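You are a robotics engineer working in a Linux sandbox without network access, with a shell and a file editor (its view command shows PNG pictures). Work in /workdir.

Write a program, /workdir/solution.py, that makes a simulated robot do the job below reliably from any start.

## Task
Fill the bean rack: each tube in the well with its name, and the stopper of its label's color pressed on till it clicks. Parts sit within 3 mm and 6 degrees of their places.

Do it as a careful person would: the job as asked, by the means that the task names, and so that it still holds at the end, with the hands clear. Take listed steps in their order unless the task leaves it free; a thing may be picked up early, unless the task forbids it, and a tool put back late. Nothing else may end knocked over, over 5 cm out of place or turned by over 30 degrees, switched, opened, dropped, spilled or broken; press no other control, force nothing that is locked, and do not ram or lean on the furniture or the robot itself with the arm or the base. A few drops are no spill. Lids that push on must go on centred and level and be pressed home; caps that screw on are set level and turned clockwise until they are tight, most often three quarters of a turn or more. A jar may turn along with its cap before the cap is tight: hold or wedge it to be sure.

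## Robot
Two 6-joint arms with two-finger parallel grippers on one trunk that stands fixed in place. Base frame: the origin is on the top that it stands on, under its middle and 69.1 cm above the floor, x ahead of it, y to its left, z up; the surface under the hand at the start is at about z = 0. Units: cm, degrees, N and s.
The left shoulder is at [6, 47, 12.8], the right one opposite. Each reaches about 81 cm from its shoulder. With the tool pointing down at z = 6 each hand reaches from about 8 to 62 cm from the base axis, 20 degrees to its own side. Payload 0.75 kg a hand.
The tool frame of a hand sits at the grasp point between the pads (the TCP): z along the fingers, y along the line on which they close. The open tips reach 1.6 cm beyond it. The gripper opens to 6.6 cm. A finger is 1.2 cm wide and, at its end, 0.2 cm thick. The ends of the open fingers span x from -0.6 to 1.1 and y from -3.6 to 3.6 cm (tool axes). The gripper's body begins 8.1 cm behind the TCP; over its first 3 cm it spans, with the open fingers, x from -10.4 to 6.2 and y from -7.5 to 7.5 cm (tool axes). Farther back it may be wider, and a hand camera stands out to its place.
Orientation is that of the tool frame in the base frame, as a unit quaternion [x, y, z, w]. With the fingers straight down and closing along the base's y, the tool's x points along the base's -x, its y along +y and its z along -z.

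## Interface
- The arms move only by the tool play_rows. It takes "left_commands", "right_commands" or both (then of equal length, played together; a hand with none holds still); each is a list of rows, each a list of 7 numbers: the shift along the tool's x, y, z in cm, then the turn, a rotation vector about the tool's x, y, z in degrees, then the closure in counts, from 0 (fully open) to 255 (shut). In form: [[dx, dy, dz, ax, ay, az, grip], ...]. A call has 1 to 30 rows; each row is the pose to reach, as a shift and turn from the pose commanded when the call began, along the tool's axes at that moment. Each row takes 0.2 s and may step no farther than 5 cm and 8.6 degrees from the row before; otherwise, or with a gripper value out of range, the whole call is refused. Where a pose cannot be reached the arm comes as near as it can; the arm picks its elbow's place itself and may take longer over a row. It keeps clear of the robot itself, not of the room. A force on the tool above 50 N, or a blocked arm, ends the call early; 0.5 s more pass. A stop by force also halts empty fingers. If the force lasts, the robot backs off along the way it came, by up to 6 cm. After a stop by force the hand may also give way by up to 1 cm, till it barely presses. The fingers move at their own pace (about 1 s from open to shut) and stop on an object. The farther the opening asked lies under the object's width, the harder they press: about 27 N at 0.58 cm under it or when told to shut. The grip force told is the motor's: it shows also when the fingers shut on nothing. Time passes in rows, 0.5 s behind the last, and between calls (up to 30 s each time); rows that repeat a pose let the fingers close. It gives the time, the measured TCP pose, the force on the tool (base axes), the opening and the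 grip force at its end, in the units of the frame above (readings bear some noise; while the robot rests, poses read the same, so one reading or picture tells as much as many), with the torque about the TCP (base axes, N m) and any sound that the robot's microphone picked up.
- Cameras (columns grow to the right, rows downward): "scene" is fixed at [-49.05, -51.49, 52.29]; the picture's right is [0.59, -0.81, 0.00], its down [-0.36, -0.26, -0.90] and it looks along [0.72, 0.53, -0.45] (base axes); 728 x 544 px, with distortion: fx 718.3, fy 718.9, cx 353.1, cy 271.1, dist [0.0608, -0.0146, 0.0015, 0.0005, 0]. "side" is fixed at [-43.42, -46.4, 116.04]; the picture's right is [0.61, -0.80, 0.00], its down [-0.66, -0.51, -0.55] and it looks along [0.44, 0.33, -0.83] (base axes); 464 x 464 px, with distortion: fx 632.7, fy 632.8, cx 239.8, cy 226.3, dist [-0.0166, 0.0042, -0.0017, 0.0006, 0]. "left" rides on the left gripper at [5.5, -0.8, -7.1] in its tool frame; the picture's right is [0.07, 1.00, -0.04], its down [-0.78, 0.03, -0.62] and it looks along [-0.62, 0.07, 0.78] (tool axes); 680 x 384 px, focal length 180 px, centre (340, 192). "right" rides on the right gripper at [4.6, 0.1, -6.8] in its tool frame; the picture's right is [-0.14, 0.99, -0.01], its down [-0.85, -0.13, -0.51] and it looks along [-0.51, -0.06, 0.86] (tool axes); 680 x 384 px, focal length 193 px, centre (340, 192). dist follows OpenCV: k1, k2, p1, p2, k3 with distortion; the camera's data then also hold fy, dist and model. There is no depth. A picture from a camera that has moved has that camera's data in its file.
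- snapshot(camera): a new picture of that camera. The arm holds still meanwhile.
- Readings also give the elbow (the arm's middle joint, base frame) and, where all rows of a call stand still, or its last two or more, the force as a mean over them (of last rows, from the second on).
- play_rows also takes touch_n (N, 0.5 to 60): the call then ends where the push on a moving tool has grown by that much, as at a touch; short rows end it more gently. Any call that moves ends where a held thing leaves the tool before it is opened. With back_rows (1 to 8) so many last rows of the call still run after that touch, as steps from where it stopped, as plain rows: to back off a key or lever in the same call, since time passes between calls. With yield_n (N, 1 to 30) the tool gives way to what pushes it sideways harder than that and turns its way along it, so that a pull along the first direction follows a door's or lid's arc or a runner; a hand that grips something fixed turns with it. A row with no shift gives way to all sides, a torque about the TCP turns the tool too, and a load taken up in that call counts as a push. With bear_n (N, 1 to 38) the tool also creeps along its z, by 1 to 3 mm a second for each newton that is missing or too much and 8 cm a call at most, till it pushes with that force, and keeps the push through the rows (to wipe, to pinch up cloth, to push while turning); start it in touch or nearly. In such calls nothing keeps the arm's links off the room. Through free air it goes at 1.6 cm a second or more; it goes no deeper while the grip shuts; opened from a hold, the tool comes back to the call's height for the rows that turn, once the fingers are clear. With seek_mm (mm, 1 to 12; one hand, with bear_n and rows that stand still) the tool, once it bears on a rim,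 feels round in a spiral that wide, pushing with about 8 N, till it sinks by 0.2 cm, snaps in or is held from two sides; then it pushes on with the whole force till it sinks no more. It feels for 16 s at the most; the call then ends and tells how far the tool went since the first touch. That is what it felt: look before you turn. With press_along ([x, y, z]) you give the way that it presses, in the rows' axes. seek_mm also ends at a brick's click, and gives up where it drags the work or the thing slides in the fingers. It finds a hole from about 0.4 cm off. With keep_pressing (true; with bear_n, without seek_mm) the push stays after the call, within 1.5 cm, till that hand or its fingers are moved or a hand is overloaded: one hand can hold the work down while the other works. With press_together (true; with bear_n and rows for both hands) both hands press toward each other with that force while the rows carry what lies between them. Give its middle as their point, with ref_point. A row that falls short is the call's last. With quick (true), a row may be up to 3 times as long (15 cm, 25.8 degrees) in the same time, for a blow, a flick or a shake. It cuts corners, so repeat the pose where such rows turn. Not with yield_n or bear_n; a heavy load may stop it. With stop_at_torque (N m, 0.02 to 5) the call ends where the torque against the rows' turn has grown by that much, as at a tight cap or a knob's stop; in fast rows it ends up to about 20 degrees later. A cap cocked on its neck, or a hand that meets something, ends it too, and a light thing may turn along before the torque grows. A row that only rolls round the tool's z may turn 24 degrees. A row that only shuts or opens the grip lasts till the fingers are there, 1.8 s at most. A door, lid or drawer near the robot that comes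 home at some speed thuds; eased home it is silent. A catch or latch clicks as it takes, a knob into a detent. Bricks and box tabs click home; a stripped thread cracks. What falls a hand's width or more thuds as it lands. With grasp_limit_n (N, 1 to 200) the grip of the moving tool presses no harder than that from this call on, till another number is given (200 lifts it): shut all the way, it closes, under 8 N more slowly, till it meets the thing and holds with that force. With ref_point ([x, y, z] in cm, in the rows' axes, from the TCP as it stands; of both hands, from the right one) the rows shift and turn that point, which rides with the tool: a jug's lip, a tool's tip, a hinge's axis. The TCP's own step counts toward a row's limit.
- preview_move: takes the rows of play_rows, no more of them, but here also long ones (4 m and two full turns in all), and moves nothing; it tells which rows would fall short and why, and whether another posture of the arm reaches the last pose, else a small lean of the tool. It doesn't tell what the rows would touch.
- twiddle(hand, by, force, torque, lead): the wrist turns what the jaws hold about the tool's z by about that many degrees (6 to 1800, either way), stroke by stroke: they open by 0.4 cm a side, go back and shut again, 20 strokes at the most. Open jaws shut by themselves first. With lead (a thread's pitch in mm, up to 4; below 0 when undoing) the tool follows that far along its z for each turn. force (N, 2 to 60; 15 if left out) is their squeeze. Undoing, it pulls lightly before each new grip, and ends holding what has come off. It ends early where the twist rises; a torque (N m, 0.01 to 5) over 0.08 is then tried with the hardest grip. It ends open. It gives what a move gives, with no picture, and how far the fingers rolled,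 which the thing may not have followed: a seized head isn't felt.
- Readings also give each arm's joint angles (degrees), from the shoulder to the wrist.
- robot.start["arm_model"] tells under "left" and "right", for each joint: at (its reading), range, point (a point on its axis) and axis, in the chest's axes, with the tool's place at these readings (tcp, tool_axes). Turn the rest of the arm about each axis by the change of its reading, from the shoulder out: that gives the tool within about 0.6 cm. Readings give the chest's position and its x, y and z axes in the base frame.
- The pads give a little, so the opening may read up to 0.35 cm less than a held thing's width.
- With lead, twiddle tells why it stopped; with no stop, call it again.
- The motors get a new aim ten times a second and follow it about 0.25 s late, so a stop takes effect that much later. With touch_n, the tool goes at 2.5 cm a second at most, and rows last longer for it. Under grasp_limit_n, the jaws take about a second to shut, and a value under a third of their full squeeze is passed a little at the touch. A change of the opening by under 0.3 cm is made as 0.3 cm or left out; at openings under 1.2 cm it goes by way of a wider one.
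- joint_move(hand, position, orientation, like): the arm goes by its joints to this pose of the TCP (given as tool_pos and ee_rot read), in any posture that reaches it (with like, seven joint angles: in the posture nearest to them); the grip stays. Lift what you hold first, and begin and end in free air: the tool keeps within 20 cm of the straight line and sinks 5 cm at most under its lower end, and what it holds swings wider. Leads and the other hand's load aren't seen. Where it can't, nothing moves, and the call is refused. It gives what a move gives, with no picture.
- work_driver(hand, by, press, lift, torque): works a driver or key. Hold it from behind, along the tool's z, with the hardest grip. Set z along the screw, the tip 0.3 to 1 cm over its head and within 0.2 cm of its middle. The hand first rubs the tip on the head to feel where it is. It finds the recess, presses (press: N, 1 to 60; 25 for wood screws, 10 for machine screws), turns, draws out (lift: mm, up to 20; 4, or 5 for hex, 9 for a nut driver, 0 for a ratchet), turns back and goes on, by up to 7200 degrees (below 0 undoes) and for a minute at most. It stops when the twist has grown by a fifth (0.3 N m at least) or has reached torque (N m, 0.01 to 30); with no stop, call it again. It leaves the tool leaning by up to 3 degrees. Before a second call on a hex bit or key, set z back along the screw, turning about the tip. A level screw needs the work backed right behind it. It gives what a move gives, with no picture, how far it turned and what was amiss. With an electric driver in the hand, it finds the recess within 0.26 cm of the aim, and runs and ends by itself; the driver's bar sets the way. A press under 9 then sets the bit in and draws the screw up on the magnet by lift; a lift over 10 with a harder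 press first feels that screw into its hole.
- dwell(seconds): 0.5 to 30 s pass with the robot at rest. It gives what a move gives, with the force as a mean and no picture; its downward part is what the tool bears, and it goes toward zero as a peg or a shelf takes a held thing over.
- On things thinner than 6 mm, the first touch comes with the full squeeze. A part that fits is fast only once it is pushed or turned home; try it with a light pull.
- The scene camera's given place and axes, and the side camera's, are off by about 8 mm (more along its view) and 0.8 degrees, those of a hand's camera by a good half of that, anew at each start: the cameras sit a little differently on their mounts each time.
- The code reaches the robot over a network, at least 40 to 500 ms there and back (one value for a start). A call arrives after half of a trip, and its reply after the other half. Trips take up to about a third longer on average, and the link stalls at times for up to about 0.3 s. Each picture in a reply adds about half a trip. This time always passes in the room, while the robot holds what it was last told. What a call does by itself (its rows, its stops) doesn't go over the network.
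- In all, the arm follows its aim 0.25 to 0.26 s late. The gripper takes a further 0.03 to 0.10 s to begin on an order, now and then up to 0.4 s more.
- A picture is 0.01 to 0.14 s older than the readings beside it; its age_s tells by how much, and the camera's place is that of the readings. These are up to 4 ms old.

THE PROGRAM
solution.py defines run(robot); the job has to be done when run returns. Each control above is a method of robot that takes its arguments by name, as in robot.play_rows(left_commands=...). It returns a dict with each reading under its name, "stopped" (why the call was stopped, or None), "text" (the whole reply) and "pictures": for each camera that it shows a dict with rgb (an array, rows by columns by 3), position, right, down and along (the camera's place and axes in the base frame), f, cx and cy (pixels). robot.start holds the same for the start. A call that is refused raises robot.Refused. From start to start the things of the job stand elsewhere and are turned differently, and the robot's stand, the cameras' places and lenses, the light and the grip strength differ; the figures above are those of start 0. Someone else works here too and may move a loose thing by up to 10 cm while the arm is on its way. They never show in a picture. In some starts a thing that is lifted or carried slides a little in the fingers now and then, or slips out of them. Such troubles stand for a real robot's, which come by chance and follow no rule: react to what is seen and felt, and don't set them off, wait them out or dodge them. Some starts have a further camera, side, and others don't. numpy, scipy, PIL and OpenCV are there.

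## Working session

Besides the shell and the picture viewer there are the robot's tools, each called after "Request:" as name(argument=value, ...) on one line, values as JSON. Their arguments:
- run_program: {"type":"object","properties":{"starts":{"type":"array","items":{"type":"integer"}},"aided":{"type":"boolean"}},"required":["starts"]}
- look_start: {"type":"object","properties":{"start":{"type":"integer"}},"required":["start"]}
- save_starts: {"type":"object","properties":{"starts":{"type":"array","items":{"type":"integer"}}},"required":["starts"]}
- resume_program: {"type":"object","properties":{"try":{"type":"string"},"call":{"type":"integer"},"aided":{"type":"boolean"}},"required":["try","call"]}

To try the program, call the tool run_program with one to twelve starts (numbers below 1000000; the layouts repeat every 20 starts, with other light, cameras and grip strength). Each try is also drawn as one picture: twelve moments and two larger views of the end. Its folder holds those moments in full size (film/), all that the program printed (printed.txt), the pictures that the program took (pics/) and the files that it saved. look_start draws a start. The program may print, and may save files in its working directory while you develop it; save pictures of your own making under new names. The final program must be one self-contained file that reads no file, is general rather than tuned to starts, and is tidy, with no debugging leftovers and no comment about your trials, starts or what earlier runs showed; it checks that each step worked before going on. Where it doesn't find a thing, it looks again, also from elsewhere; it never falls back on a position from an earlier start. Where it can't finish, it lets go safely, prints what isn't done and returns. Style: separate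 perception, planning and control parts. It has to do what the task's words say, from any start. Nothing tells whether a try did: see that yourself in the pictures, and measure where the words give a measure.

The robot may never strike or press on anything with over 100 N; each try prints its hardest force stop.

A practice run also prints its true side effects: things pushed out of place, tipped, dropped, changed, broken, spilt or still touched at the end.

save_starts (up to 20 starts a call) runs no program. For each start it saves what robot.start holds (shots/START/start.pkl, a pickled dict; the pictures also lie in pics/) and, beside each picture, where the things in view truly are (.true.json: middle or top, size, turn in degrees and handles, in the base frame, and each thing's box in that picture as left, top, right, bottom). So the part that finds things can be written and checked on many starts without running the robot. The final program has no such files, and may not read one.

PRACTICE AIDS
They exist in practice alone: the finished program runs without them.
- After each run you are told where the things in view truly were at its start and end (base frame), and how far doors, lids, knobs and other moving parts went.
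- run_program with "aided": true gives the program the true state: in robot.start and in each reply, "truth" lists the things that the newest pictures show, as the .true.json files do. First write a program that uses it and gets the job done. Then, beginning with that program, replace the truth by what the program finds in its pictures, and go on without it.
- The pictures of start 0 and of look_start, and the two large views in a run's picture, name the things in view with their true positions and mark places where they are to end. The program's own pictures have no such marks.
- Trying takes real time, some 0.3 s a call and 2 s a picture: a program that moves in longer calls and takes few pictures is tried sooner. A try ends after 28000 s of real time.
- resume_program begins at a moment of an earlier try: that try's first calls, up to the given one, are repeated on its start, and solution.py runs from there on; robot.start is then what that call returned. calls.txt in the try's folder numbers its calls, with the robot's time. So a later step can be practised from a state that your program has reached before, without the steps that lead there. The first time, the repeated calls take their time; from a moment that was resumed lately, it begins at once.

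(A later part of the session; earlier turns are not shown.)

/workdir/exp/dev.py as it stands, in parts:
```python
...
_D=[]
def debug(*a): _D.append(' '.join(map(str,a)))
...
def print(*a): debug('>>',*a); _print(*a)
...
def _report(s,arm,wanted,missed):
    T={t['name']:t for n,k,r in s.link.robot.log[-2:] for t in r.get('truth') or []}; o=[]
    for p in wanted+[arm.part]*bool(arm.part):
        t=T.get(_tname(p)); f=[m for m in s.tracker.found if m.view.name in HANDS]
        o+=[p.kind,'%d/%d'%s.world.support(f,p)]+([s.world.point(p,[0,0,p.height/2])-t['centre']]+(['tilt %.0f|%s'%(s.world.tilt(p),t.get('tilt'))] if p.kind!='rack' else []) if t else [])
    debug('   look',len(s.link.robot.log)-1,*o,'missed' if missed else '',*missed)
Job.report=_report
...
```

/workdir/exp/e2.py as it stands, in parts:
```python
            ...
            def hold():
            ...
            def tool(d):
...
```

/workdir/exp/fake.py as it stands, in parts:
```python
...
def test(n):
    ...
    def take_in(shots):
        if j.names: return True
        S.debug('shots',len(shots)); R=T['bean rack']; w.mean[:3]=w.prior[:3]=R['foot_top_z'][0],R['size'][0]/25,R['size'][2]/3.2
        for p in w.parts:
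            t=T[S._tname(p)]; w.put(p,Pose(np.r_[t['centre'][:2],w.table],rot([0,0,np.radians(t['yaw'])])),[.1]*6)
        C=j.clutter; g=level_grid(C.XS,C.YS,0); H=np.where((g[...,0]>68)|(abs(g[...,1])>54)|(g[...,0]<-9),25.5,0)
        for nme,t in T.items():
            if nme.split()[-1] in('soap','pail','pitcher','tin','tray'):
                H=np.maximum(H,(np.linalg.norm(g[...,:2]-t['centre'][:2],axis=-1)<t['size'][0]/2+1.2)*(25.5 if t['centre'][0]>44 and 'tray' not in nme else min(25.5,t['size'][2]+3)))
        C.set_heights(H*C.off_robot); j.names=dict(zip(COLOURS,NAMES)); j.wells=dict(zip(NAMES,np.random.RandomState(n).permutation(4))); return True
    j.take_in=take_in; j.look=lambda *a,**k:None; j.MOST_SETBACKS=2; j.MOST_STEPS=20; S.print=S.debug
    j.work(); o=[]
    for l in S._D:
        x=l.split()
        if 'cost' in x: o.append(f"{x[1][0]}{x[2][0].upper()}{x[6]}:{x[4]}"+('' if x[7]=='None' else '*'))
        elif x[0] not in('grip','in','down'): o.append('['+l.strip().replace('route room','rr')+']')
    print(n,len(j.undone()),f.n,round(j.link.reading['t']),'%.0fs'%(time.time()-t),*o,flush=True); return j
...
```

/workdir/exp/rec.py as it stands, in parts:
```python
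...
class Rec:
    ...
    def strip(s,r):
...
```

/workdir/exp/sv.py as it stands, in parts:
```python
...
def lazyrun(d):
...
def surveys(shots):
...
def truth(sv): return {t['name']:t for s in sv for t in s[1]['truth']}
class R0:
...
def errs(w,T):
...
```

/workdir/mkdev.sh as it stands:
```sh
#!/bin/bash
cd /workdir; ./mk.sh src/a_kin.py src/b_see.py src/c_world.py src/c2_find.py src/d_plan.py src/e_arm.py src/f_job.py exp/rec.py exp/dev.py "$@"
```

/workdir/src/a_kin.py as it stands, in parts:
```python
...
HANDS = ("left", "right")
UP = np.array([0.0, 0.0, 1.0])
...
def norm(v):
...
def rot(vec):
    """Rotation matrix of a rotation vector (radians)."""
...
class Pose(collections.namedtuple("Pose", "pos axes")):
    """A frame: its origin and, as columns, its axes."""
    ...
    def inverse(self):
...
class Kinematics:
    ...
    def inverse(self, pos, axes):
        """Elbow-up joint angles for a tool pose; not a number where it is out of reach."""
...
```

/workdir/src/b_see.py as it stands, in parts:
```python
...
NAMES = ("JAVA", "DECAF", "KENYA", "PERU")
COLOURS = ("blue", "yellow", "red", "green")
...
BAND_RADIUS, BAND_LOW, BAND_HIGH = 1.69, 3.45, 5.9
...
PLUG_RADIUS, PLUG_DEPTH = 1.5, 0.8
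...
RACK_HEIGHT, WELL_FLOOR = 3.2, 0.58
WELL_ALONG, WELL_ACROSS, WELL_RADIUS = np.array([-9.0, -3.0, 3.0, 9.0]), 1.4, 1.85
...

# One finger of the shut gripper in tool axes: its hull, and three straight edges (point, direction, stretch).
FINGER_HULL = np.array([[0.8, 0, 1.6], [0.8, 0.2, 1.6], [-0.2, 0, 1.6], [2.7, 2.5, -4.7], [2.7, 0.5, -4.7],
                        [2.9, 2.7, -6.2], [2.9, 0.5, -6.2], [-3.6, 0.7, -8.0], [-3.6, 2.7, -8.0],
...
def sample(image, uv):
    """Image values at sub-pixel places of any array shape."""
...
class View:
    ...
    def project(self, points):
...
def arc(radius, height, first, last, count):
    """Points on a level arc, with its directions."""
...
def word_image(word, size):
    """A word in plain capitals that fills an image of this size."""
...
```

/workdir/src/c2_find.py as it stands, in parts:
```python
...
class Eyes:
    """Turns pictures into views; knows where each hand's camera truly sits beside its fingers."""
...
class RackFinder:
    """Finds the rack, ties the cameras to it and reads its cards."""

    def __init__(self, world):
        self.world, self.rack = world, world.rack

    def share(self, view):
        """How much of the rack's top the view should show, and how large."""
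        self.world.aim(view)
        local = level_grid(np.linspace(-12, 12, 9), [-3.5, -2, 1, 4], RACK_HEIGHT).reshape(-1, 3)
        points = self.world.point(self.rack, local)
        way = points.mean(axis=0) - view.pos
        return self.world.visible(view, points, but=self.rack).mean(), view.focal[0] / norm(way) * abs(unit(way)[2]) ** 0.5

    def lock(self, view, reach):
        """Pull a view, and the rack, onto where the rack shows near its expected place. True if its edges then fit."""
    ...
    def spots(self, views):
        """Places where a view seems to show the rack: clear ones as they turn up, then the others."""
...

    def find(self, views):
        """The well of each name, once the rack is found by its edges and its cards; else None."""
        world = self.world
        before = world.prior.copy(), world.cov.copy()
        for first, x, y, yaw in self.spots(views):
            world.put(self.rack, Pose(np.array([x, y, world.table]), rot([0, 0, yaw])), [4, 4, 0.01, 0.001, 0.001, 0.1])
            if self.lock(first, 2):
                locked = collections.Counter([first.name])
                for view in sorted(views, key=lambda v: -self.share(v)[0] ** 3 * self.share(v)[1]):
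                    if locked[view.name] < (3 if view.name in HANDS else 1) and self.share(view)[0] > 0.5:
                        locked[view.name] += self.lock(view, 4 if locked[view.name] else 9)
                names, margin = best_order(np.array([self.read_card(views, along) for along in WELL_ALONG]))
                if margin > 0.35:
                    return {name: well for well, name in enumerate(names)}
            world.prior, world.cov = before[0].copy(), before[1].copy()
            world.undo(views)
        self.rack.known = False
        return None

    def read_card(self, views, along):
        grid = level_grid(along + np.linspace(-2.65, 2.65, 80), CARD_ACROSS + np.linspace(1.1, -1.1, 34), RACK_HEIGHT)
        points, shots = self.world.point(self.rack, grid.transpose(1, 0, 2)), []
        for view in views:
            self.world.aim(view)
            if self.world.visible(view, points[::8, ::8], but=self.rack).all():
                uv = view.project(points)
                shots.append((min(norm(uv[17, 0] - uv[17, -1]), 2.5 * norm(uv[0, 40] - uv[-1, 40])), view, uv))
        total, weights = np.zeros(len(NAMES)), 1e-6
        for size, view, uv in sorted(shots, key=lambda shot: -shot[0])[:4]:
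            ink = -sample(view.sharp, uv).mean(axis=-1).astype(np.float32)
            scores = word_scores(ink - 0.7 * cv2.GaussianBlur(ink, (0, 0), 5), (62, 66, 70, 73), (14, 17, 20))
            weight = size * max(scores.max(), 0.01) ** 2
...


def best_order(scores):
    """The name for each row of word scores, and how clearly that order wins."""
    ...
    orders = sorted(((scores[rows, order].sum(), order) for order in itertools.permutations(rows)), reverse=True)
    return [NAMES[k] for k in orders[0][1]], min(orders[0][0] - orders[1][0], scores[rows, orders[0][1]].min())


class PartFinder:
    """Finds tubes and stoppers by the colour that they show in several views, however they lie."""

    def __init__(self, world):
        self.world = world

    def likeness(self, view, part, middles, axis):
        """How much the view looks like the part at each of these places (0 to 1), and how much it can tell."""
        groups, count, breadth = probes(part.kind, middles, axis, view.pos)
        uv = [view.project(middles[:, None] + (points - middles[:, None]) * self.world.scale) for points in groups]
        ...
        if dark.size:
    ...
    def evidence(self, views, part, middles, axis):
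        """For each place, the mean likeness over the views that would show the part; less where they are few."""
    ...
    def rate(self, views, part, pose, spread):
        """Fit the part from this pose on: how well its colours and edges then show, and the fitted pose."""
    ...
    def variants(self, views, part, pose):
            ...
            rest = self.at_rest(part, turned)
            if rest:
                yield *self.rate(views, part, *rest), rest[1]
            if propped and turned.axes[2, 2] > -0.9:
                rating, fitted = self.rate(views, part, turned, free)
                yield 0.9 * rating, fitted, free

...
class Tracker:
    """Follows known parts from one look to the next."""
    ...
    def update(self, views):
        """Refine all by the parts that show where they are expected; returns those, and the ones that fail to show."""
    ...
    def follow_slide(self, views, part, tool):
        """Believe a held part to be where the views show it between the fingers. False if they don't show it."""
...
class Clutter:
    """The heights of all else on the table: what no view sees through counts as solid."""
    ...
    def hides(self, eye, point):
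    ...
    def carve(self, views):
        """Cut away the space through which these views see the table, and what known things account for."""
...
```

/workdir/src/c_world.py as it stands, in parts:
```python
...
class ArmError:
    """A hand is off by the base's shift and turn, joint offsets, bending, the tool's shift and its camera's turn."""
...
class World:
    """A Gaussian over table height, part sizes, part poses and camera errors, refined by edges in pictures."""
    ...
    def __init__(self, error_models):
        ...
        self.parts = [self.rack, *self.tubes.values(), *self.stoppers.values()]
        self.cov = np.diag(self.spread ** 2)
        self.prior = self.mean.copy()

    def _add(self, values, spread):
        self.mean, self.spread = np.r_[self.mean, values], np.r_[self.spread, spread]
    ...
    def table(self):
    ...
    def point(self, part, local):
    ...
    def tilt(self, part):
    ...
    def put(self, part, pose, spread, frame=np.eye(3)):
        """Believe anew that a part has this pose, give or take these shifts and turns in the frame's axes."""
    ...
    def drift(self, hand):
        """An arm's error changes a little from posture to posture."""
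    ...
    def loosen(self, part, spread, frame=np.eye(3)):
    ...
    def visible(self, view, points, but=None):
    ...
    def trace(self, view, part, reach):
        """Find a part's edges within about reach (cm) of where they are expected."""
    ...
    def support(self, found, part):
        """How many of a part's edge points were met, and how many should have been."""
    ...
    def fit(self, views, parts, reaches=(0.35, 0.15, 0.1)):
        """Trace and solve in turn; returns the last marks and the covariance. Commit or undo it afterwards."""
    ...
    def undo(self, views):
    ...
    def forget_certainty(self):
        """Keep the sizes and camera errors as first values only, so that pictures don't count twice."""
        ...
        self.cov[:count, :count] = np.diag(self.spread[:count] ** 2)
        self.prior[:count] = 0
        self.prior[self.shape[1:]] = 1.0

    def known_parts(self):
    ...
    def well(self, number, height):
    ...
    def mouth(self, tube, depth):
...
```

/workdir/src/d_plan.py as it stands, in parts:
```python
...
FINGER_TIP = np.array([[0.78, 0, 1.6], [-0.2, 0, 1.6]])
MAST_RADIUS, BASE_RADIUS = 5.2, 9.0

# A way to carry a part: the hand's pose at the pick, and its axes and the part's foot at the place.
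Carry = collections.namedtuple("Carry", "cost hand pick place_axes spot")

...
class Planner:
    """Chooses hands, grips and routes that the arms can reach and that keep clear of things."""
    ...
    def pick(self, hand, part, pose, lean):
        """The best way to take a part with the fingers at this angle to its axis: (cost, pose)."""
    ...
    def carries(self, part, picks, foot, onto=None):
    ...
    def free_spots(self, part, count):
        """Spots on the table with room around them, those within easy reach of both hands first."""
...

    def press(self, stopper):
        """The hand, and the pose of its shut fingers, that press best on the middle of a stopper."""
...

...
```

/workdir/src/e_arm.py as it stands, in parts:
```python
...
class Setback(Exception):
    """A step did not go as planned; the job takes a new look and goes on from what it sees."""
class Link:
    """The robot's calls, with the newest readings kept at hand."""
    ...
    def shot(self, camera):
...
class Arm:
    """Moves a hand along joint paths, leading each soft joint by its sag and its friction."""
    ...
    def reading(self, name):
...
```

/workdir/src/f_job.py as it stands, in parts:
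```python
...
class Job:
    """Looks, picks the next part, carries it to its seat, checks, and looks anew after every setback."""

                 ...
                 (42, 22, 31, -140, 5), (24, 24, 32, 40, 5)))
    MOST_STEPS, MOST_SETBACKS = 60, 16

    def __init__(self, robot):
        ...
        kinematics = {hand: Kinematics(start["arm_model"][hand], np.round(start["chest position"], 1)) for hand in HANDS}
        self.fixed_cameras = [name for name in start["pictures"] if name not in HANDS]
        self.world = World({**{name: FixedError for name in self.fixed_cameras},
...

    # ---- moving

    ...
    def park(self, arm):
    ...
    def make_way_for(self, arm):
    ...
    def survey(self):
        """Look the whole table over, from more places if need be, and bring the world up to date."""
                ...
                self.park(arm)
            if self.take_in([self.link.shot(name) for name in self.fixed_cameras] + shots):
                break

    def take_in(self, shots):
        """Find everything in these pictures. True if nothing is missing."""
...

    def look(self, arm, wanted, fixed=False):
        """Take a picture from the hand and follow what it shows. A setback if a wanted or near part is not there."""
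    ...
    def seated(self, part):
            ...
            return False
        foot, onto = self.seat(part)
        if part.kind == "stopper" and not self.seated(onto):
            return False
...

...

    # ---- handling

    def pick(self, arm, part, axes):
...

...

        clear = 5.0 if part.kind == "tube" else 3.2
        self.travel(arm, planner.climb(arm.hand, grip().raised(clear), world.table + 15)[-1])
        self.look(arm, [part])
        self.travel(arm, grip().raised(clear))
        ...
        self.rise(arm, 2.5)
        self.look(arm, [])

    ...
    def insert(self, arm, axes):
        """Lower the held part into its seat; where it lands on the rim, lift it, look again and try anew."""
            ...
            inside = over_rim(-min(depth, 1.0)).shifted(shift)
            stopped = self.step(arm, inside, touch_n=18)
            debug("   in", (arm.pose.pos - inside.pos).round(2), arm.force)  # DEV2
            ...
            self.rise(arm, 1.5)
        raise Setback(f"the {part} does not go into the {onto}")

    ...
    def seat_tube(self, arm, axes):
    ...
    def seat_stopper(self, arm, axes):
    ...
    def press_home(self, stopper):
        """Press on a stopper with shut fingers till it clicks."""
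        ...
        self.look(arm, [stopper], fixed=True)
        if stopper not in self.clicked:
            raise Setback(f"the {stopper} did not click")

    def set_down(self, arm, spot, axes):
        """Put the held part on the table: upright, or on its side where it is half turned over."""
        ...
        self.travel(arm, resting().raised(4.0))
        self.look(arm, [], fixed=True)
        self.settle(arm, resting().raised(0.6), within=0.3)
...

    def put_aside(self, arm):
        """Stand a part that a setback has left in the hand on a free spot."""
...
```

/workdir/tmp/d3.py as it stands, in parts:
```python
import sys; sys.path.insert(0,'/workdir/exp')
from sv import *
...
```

```bash
cd /workdir && export OPENBLAS_NUM_THREADS=1 && cp -r src tmp/src_v1 && python - <<'P'
s=open('src/b_see.py').read()
s+='''

def print_spectrum(ink):
    """The spectrum of the letter-sized detail in an image that repeats from left to right."""
    ink = ndimage.gaussian_filter(ink, 1.0, mode=("nearest", "wrap"))
    ink = ink - ndimage.gaussian_filter1d(ink, 8, axis=1, mode="wrap")
    return np.fft.rfft2(ink / max(norm(ink), 1e-6))
'''
open('src/b_see.py','w').write(s)

s=open('src/c_world.py').read()
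s=s.replace('''        self.cov = np.diag(self.spread ** 2)
        self.prior = self.mean.copy()

''','''        self.usual = self.mean.copy()
        self.prior, self.cov = self.usual.copy(), np.diag(self.spread ** 2)

    def start_over(self):
        self.mean, self.prior, self.cov = self.usual.copy(), self.usual.copy(), np.diag(self.spread ** 2)
        for part in self.parts:
            part.known = False

''')
s=s.replace('''        self.prior[:count] = 0
        self.prior[self.shape[1:]] = 1.0
''','''        self.prior[:count] = self.usual[:count]
''')
open('src/c_world.py','w').write(s)

s=open('src/c2_find.py').read()
a=s.index('    def find(self, views):\n        """The well of each name'); b=s.index('    def read_card(')
s=s[:a]+'''    def tie(self, views, first):
        """Bring the cameras, whose errors are still unknown, into line with the rack as the first view shows it."""
        locked = collections.Counter([first.name])
        for view in sorted(views, key=lambda v: -self.share(v)[0] ** 3 * self.share(v)[1]):
            if locked[view.name] < (3 if view.name in HANDS else 1) and self.share(view)[0] > 0.5:
                locked[view.name] += self.lock(view, 4 if locked[view.name] else 9)

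    def stands(self, views):
        """Whether the views together show the rack where it is believed to be."""
        found, _ = self.world.fit(views, [self.rack], (0.5, 0.25, 0.1))
        met, expected = self.world.support(found, self.rack)
        pose = self.world.pose(self.rack)
        self.world.undo(views)
        self.world.put(self.rack, pose, self.SPREAD)
        return met > 0.55 * expected

    def find(self, views, calibrated):
        """The well of each name, once the rack is found by its edges and its cards; else None."""
        world = self.world
        if self.rack.known:
            world.loosen(self.rack, self.SPREAD)
            wells = self.stands(views) and self.read_cards(views)
            if wells:
                return wells
        before = world.prior.copy(), world.cov.copy()
        for first, x, y, yaw in self.spots(views):
            world.put(self.rack, Pose(np.array([x, y, world.table]), rot([0, 0, yaw])), self.SPREAD)
            if self.lock(first, 2):
                if not calibrated:
                    self.tie(views, first)
                wells = (not calibrated or self.stands(views)) and self.read_cards(views)
                if wells:
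                    return wells
            world.prior, world.cov = before[0].copy(), before[1].copy()
            world.undo(views)
        self.rack.known = False
        return None

    def read_cards(self, views):
        scores = np.array([self.read_card(views, along) for along in WELL_ALONG])
        names, margin = best_order(scores)
        debug("   cards", names, round(margin, 2), scores.max(axis=1).round(2))  # DEV2
        return {name: well for well, name in enumerate(names)} if min(margin, *scores.max(axis=1)) > 0.35 else None

'''+s[b:]
s=s.replace('''    """Finds the rack, ties the cameras to it and reads its cards."""

''','''    """Finds the rack, ties the cameras to it and reads its cards."""

    SPREAD = [4, 4, 0.01, 0.001, 0.001, 0.1]

''')
s=s.replace('''    return [NAMES[k] for k in orders[0][1]], min(orders[0][0] - orders[1][0], scores[rows, orders[0][1]].min())
''','''    return [NAMES[k] for k in orders[0][1]], orders[0][0] - orders[1][0]


class LabelReader:
    """Reads the tubes' labels, on which a name runs round three times; every survey adds to the evidence."""

    def __init__(self, world):
        self.world, self.evidence = world, np.zeros((len(COLOURS), len(NAMES)))
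        self.models = np.array([[print_spectrum(np.pad(word_image(name, (width, 28 - 2 * edge)), ((edge, edge), (0, 80 - width))))
                                 for width in range(58, 71, 3) for edge in (6, 7)] for name in NAMES]).conj()

    def unwrapped(self, view, tube):
        """The ink on one third of the label, pieced together from what the view shows best; or None."""
        world, ring = self.world, arc(BAND_RADIUS, tube.middle, 0, 2 * math.pi, 240)[0]
        points = world.point(tube, ring + np.linspace(0.7 * UP, -0.7 * UP, 28)[:, None])
        uv, outward = view.project(points), points[14] - world.point(tube, tube.middle * UP)
        sharpness = np.minimum(np.linalg.norm(uv[0] - uv[-1], axis=1) / 19, np.linalg.norm(np.gradient(uv[14], axis=0), axis=1))
        shown = (((view.pos - points[14]) * outward).sum(axis=1) > 0) & world.visible(view, points[::9], but=tube).all(axis=0)
        weights = (shown * sharpness ** 3).reshape(3, 80)
        if weights.any(axis=0).mean() < 0.7:
            return None
        grey = sample(view.sharp, uv).mean(axis=-1)
        ink = grey - np.vstack([grey[:3], grey[-3:]]).mean(axis=0)
        ink = (ink.reshape(28, 3, 80) * weights).sum(axis=1) / (weights.sum(axis=0) + 1e-9)
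        return ink * np.sign(ink.mean())

    def read(self, views):
        """The name on the label of each colour, and how clearly that order wins."""
        for row, tube in zip(self.evidence, self.world.tubes.values()):
            matches = np.zeros(self.models.shape[:2] + (80,))
            for ink in (self.unwrapped(view, tube) for view in views if tube.known):
                if ink is not None:
                    match = np.fft.irfft2(print_spectrum(ink) * self.models)[..., range(-3, 4), :].max(axis=-2)
                    matches += np.maximum(ndimage.maximum_filter1d(match, 7, mode="wrap"), 0) ** 4
            row += matches.max(axis=(1, 2))
        names, margin = best_order(self.evidence ** 0.25)
        debug("   labels", names, round(margin, 2))  # DEV2
        return dict(zip(COLOURS, names)), margin
''')
s=s.replace('''            if rest:
                yield *self.rate(views, part, *rest), rest[1]
''','''            if rest:
                rating, fitted = self.rate(views, part, *rest)
                yield rating * (1.0 if fitted.axes[2, 2] > 0.9 else self.doubt), fitted, rest[1]
''')
s=s.replace('''                yield 0.9 * rating, fitted, free''','''                yield 0.93 * self.doubt * rating, fitted, free''')
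s=s.replace('''however they lie."""

    def __init__(self, world):
        self.world = world
''','''however they lie.

    Ratings of poses that are not upright count by the factor doubt.
    """

    def __init__(self, world, doubt=0.97):
        self.world, self.doubt = world, doubt
''')
s+='''

class Perception:
    """What the robot knows of its workplace: where things are, what the wells and tubes are called, what is in the way."""

    def __init__(self, cameras, kinematics):
        self.fixed_cameras = [name for name in cameras if name not in HANDS]
        self.world = World({**{name: FixedError for name in self.fixed_cameras},
                            **{hand: ArmError(kinematics[hand]) for hand in HANDS}})
        self.eyes, self.tracker, self.labels = Eyes(self.world, kinematics), Tracker(self.world), LabelReader(self.world)
        self.clutter = Clutter(self.world, [(kinematics[hand].shoulder, 16) for hand in HANDS] + [(0 * UP, MAST_RADIUS + 2)])
        self.calibrated, self.wells, self.names = False, None, None

    def calibrate(self, views):
        """Fit the cameras' errors to the rack and the parts. True if both hands' pictures then agree with the world."""
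        world = self.world
        for group in (world.stoppers, world.tubes):
            for part in group.values():
                PartFinder(world, doubt=0.8).find(views, part)
            world.forget_certainty()
            self.tracker.update(views)
        for hand in HANDS:
            found = [marks for view in views if view.name == hand for part in world.known_parts()
                     for marks in world.trace(view, part, 0.1)]
            met, expected = np.sum([world.support(found, part) for part in world.parts], axis=0)
            debug("   calibrated", hand, met, expected, world.mean[:3])  # DEV2
            if met < 0.5 * expected:
                return False
        return True

    def take_in(self, shots):
        """Find everything in pictures of the whole table. True if nothing is missing or in doubt."""
        world = self.world
        if not self.calibrated:
            world.start_over()
            for hand in HANDS:
                self.eyes.calibrate(hand, [shot for shot in shots if shot[0] == hand])
        loose = [part for part in world.parts[1:] if not part.hold]
        for part in world.parts:
            part.known &= not part.hold
        views = [self.eyes.view(*shot) for shot in shots]
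        self.wells = RackFinder(world).find(views, self.calibrated)
        if not self.wells or not (self.calibrated or self.calibrate(views)):
            self.wells = None
            return False
        self.calibrated = True
        for part in loose:
            PartFinder(world).find(views, part)
        self.tracker.update(views)
        self.clutter.carve(views)
        names, margin = self.labels.read(views)
        self.names = names if margin > 0.08 else None
        return margin > 0.2 and all(part.known for part in loose)

    def follow(self, shots, held, tool):
        """Follow the parts in pictures, the first from a hand; returns those that show, and those that have left."""
        world = self.world
        world.drift(shots[0][0])
        views = [self.eyes.view(*shot) for shot in shots]
        if held:
            self.tracker.follow_slide(views, held, tool)
        seen, missed = self.tracker.update(views)
        if held in seen:
            held.hold = tool.inverse() @ world.pose(held)
        return seen, [part for part in missed if part.colour and part is not held and self.has_left(views[0], part)]

    def has_left(self, view, part):
        """Whether the view has a free sight of a part's place and shows none of its colour there."""
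        middle = self.world.point(part, [part.middle * UP])
        likeness, weight = PartFinder(self.world).likeness(view, part, middle, self.world.pose(part).axes[:, 2])
        debug("   left?", part, likeness.round(2), weight.round(2), self.clutter.hides(view.pos, middle[0]))  # DEV2
        return likeness[0] < 0.05 and weight[0] > 0.8 and not self.clutter.hides(view.pos, middle[0])

    def seat(self, part):
        """Where a part's foot belongs, and the thing that takes it."""
        world = self.world
        if part.kind == "tube":
            return world.well(self.wells[self.names[part.colour]], WELL_FLOOR), world.rack
        return world.mouth(world.tubes[part.colour], PLUG_DEPTH), world.tubes[part.colour]

    def seated(self, part):
        if not (part.known and self.wells and self.names) or part.hold:
            return False
        foot, onto = self.seat(part)
        if part.kind == "stopper" and not self.seated(onto):
            return False
        return norm(self.world.pose(part).pos - foot) < 0.6 and self.world.tilt(part) < 12
'''
open('src/c2_find.py','w').write(s)

s=open('src/d_plan.py').read()
s=s.replace("MAST_RADIUS, BASE_RADIUS = 5.2, 9.0\n","")
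open('src/d_plan.py','w').write(s)
s=open('src/b_see.py').read()
s=s.replace("\n# One finger of the shut","\nMAST_RADIUS, BASE_RADIUS = 5.2, 9.0\n\n# One finger of the shut")
open('src/b_see.py','w').write(s)

s=open('src/f_job.py').read()
a=s.index('        self.fixed_cameras = ['); b=s.index('    # ---- moving')
s=s[:a]+'''        self.link, self.sight = Link(robot), Perception(start["pictures"], kinematics)
        self.world = self.sight.world
        self.arms = {hand: Arm(self.link, hand, kinematics[hand], self.world) for hand in HANDS}
        self.planner = Planner(self.world, self.sight.clutter, self.arms)
        self.clicked, self.attempts, self.misfits = set(), collections.Counter(), set()

'''+s[b:]
s=s.replace("if self.take_in([self.link.shot(name) for name in self.fixed_cameras] + shots):","if self.sight.take_in([self.link.shot(name) for name in self.sight.fixed_cameras] + shots):")
a=s.index('    def take_in('); b=s.index('    # ---- handling')
s=s[:a]+'''    def look(self, arm, wanted=(), fixed=False):
        """Take a picture from the hand, and from a fixed camera if asked. A setback if things are not where they were."""
        shots = [self.link.shot(name) for name in [arm.hand] + self.sight.fixed_cameras[:fixed]]
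        seen, gone = self.sight.follow(shots, arm.part, arm.pose)
        self.report(arm, list(wanted), gone)  # DEV2
        for part in gone + [part for part in wanted if part not in seen]:
            raise Setback(f"the {part} is not where it was")

    def undone(self):
        return [part for part in self.world.parts[1:]
                if not self.sight.seated(part) or part.kind == "stopper" and part not in self.clicked]

'''+s[b:]
s=s.replace("self.seat(","self.sight.seat(").replace("self.seated(","self.sight.seated(").replace("touch_n=18","touch_n=30")
s=s.replace('''world.table + 15)[-1])
        self.look(arm, [part])''','''world.table + 15)[-1])
        self.look(arm)''').replace("self.look(arm, [])","self.look(arm)").replace("self.look(arm, [], fixed=True)","self.look(arm, fixed=True)")
s=s.replace('''        raise Setback(f"the {part} does not go into the {onto}")''','''        self.misfits.add(part)
        raise Setback(f"the {part} does not go into the {onto}")''')
a=s.index('    def put_aside(')
s=s[:a]+'''    def deliver(self, arm, way):
        if way.spot is not None:
            self.set_down(arm, way.spot, way.place_axes)
        elif arm.part.kind == "tube":
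            self.seat_tube(arm, way.place_axes)
        else:
            self.seat_stopper(arm, way.place_axes)

    def unload(self, arm, may_seat):
        """Bring a part that a setback has left in the hand to its seat, or else to a free spot."""
        way = self.planner.way_on(arm.hand, arm.part, self.sight.seat(arm.part) if may_seat else None)
        if not way:
            raise Setback(f"there is no room to put the {arm.part} down")
        debug("unload", arm.part, way.cost, way.spot)  # DEV2
        self.make_way_for(arm)
        self.deliver(arm, way)

    def carry(self, part, way):
        arm = self.arms[way.hand]
        debug(part, way.hand, "cost %.1f" % way.cost, "lean", round(math.degrees(math.asin(-way.place_axes[2, 0]))), way.spot, "t", self.link.reading["t"])  # DEV2
        self.attempts[part] += 1
        self.make_way_for(arm)
        self.pick(arm, part, way.pick.axes)
        self.clicked.discard(part)
        self.misfits.discard(part)
        self.deliver(arm, way)

    def ready(self, part):
        """Whether a part's seat is known and waits for it."""
        return bool(self.sight.wells and self.sight.names) and (part.kind == "tube" or self.sight.seated(self.sight.seat(part)[1]))

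    def advance(self):
        """Do the next step: tubes first, then their stoppers."""
        for arm in self.arms.values():
            if arm.part:
                self.attempts[arm.part] += 1
                return self.unload(arm, self.ready(arm.part) and arm.part not in self.misfits and self.attempts[arm.part] % 4)
        parts = [part for part in self.undone() if part.known and self.ready(part)]
        for part in parts:
            if self.sight.seated(part) and part not in self.misfits:
                return self.press_home(part)
        options = []
        for kind in ("tube", "stopper"):
            for part in parts:
                ways = self.planner.ways(part, *self.sight.seat(part)) if part.kind == kind else []
                if ways:
                    options.append((part, ways[max(self.attempts[part] - 1, 0) % len(ways)]))
            if any(self.attempts[part] < 4 for part, _ in options):
                break
        if not options:
            raise Setback("nothing that is left to do can be seen and reached")
        return self.carry(*min(options, key=lambda option: self.effort(*option)))

    def effort(self, part, way):
        """Far-leaning carries go while the rack is empty, cramped and stubborn ones last; else the hand that is out goes on."""
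        return (max(way.cost, 6.0) - 2 * (way.place_axes[2, 0] < -0.45) + (self.arms[way.hand].pose.pos[2] > 28)
                + 20 * max(self.attempts[part] - 2, 0))

    def work(self):
        setbacks, surveyed = 0, False
        for _ in range(self.MOST_STEPS):
            try:
                if not surveyed:
                    self.survey()
                    surveyed = True
                    if not self.undone():
                        return
                self.advance()
                surveyed = bool(self.undone())
            except Setback as setback:
                print(f"Setback: {setback}.")
                setbacks, surveyed = setbacks + 1, False
                if setbacks >= self.MOST_SETBACKS:
                    return

    def finish(self):
        """Put down whatever is still held, and take the hands away."""
        for arm in sorted(self.arms.values(), key=lambda arm: arm.pose.pos[2]):
            try:
                if arm.part:
                    self.unload(arm, may_seat=False)
                self.park(arm)
            except Setback as setback:
                print(f"Setback: {setback}.")


def run(robot):
    job = Job(robot)
    job.work()
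    job.finish()
    print("Not done: " + ", ".join(map(str, job.undone())) if job.undone() else "The bean rack is filled.")
'''
s=s.replace('''        if stopper not in self.clicked:
            raise''','''        if stopper not in self.clicked:
            self.misfits.add(stopper)
            raise''')
s=s.replace("MOST_STEPS, MOST_SETBACKS = 60, 16","MOST_STEPS, MOST_SETBACKS = 60, 16\n    MOST_SETBACKS = 5  # DEV2")
open('src/f_job.py','w').write(s)

s=open('src/d_plan.py').read()
s=s.replace('''    def press(self, stopper):''','''    def way_on(self, hand, part, seat):
        """The carry that brings a held part to its seat, if one is given and in reach, or else to a free spot; or None."""
        lean = math.atan2(-part.hold.axes[0, 2], -part.hold.axes[2, 2])
        if abs(lean) > 2:
            lean, seat = lean - math.copysign(math.pi / 2, lean), None
        ways = [way._replace(spot=None) for way in self.carries(part, [(0, hand, lean, None)], *seat)] if seat else []
        for spot in self.free_spots(part, 12):
            ways += self.carries(part, [(8, hand, lean, None)], spot)
        return min(ways, key=lambda way: way.cost, default=None)

    def press(self, stopper):''')
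open('src/d_plan.py','w').write(s)
s=open('exp/dev.py').read()
s=s.replace("s.tracker.found","s.sight.tracker.found").replace("'missed' if","'gone' if")
open('exp/dev.py','w').write(s)
s=open('exp/fake.py').read()
s=s.replace("j.names","j.sight.names").replace("j.wells","j.sight.wells").replace("j.clutter","j.sight.clutter").replace("j.take_in","j.sight.take_in")
open('exp/fake.py','w').write(s)
P
./mkdev.sh; timeout 100 python exp/fake.py 7 0
cat > tmp/d1.py <<'P'
import sys; sys.path.insert(0,'/workdir/exp')
from sv import *
for d in sys.argv[1:]:
    d,*ks=d.split(':'); log,shots=lazyrun('runs/'+d); svs=surveys(shots); j=Job(R0(log[0][2])); w=j.world
    for k in ks or [0]:
        sv=svs[int(k)]; T=truth(sv); t=time.time(); print(d,k,len(sv),j.sight.take_in(sv),round(time.time()-t,1))
        print(*[l.split('(array')[0].replace('find','').strip() for l in S._D[-10:]],sep='|'); print(*[l for l in S._D if 'find' not in l and 'labels' not in l]); S._D.clear(); print(np.array(list(errs(w,T).values())).T)
P
timeout 400 python tmp/d1.py 009_start5:0:1 009_start2:0:2
```

```text
2104 solution.py
7 0 178 390 6s [shots 14] tR0:0.0 tR10:0.2 tL20:2.0 tL0:4.6* tR0:0.3 sR0:0.2 sR10:0.8 sR10:0.8 sL20:1.6
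0 0 166 376 5s [shots 14] tL30:3.4 tL20:2.9 tR0:0.2 tR10:1.3 sR-15:0.5 sR0:0.2 sL10:0.7 sL10:1.3
009_start5 0 14 True 12.9
calibrated right 1597 1973 [-0.92  0.99  1.1 ]|blue tube [0.6]|yellow tube [0.72]|red tube [0.67]|green tube [0.6]|blue stopper [0.84 0.75]|yellow stopper [0.74 0.71]|red stopper [0.81 0.73]|green stopper [0.83 0.77]|labels ['JAVA', 'DECAF', 'KENYA', 'PERU'] 0.37
   cards ['DECAF', 'JAVA', 'KENYA', 'PERU'] 0.7 [0.86 0.85 0.81 0.86]    calibrated left 1416 1741 [-0.92  0.99  1.1 ]    calibrated right 1597 1973 [-0.92  0.99  1.1 ]
[[ 0.39  0.35  0.43  0.37  0.39  0.45  0.36  0.39  0.38]
 [ 0.08 -0.04  0.03  0.   -0.04  0.01  0.05  0.03  0.01]
 [-0.01  0.05 -0.05 -0.03  0.01 -0.05 -0.11 -0.05 -0.06]]
009_start5 1 14 True 25.8
cards ['DECAF', 'JAVA', 'KENYA', 'PERU'] 0.69 [0.85 0.81 0.84 0.87]|blue tube [0.   0.3  0.27 0.3  0.27]|yellow tube [0.   0.63 0.56]|red tube [0.   0.31 0.27]|green tube [0.   0.34 0.32 0.34 0.31]|blue stopper [0.   0.   0.83 0.75 0.62 0.61 0.6  0.61 0.64 0.63]|yellow stopper [0.   0.   0.64 0.52]|red stopper [0.   0.   0.44 0.44 0.8  0.72 0.62 0.62 0.8  0.71 0.8  0.72]|green stopper [0.   0.   0.83 0.75 0.63 0.61 0.83 0.74 0.64 0.63]|labels ['JAVA', 'DECAF', 'KENYA', 'PERU'] 0.39
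   cards ['DECAF', 'JAVA', 'KENYA', 'PERU'] 0.69 [0.85 0.81 0.84 0.87]
[[ 0.43  0.43  0.47  0.4   0.49  0.4   0.56  0.4   0.47]
 [ 0.09  0.09  0.06  0.07  0.04  0.06 -0.2   0.06  0.05]
 [-0.02  0.02  0.    0.    0.04 -0.01 -0.46 -0.   -0.02]]
009_start2 0 14 True 11.7
calibrated right 1297 1656 [-0.72  1.03  0.95]|blue tube [0.53]|yellow tube [0.65]|red tube [0.6]|green tube [0.6]|blue stopper [0.8  0.73]|yellow stopper [0.7  0.64]|red stopper [0.78 0.69]|green stopper [0.84 0.76]|labels ['JAVA', 'DECAF', 'KENYA', 'PERU'] 0.42
   cards ['KENYA', 'JAVA', 'DECAF', 'PERU'] 0.7 [0.86 0.85 0.87 0.88]    calibrated left 1208 1558 [-0.72  1.03  0.95]    calibrated right 1297 1656 [-0.72  1.03  0.95]
[[ 0.29  0.31  0.01  0.37  0.31  0.1   0.42  0.46  0.29]
 [ 0.24  0.39  0.21  0.48  0.07  0.19  0.22  0.25  0.15]
 [-0.14 -0.07 -0.1  -0.06 -0.09 -0.16 -0.15 -0.14 -0.15]]
009_start2 2 13 True 4.9
cards ['KENYA', 'JAVA', 'DECAF', 'PERU'] 0.76 [0.87 0.86 0.87 0.89]|blue tube [0.   0.52]|yellow tube [0.66]|red tube [0.6]|green tube [0.52]|blue stopper [0.81 0.72]|yellow stopper [0.66 0.6 ]|red stopper [0.78 0.68]|green stopper [0.82 0.74]|labels ['JAVA', 'DECAF', 'KENYA', 'PERU'] 0.5
   cards ['KENYA', 'JAVA', 'DECAF', 'PERU'] 0.76 [0.87 0.86 0.87 0.89]
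[[ 0.31  0.24  0.03  0.38  0.32  0.11  0.43  0.48  0.3 ]
 [ 0.22  0.21  0.22  0.47  0.06  0.19  0.22  0.24  0.15]
 [-0.13 -0.07 -0.1  -0.05 -0.08 -0.14 -0.14 -0.12 -0.14]]
```

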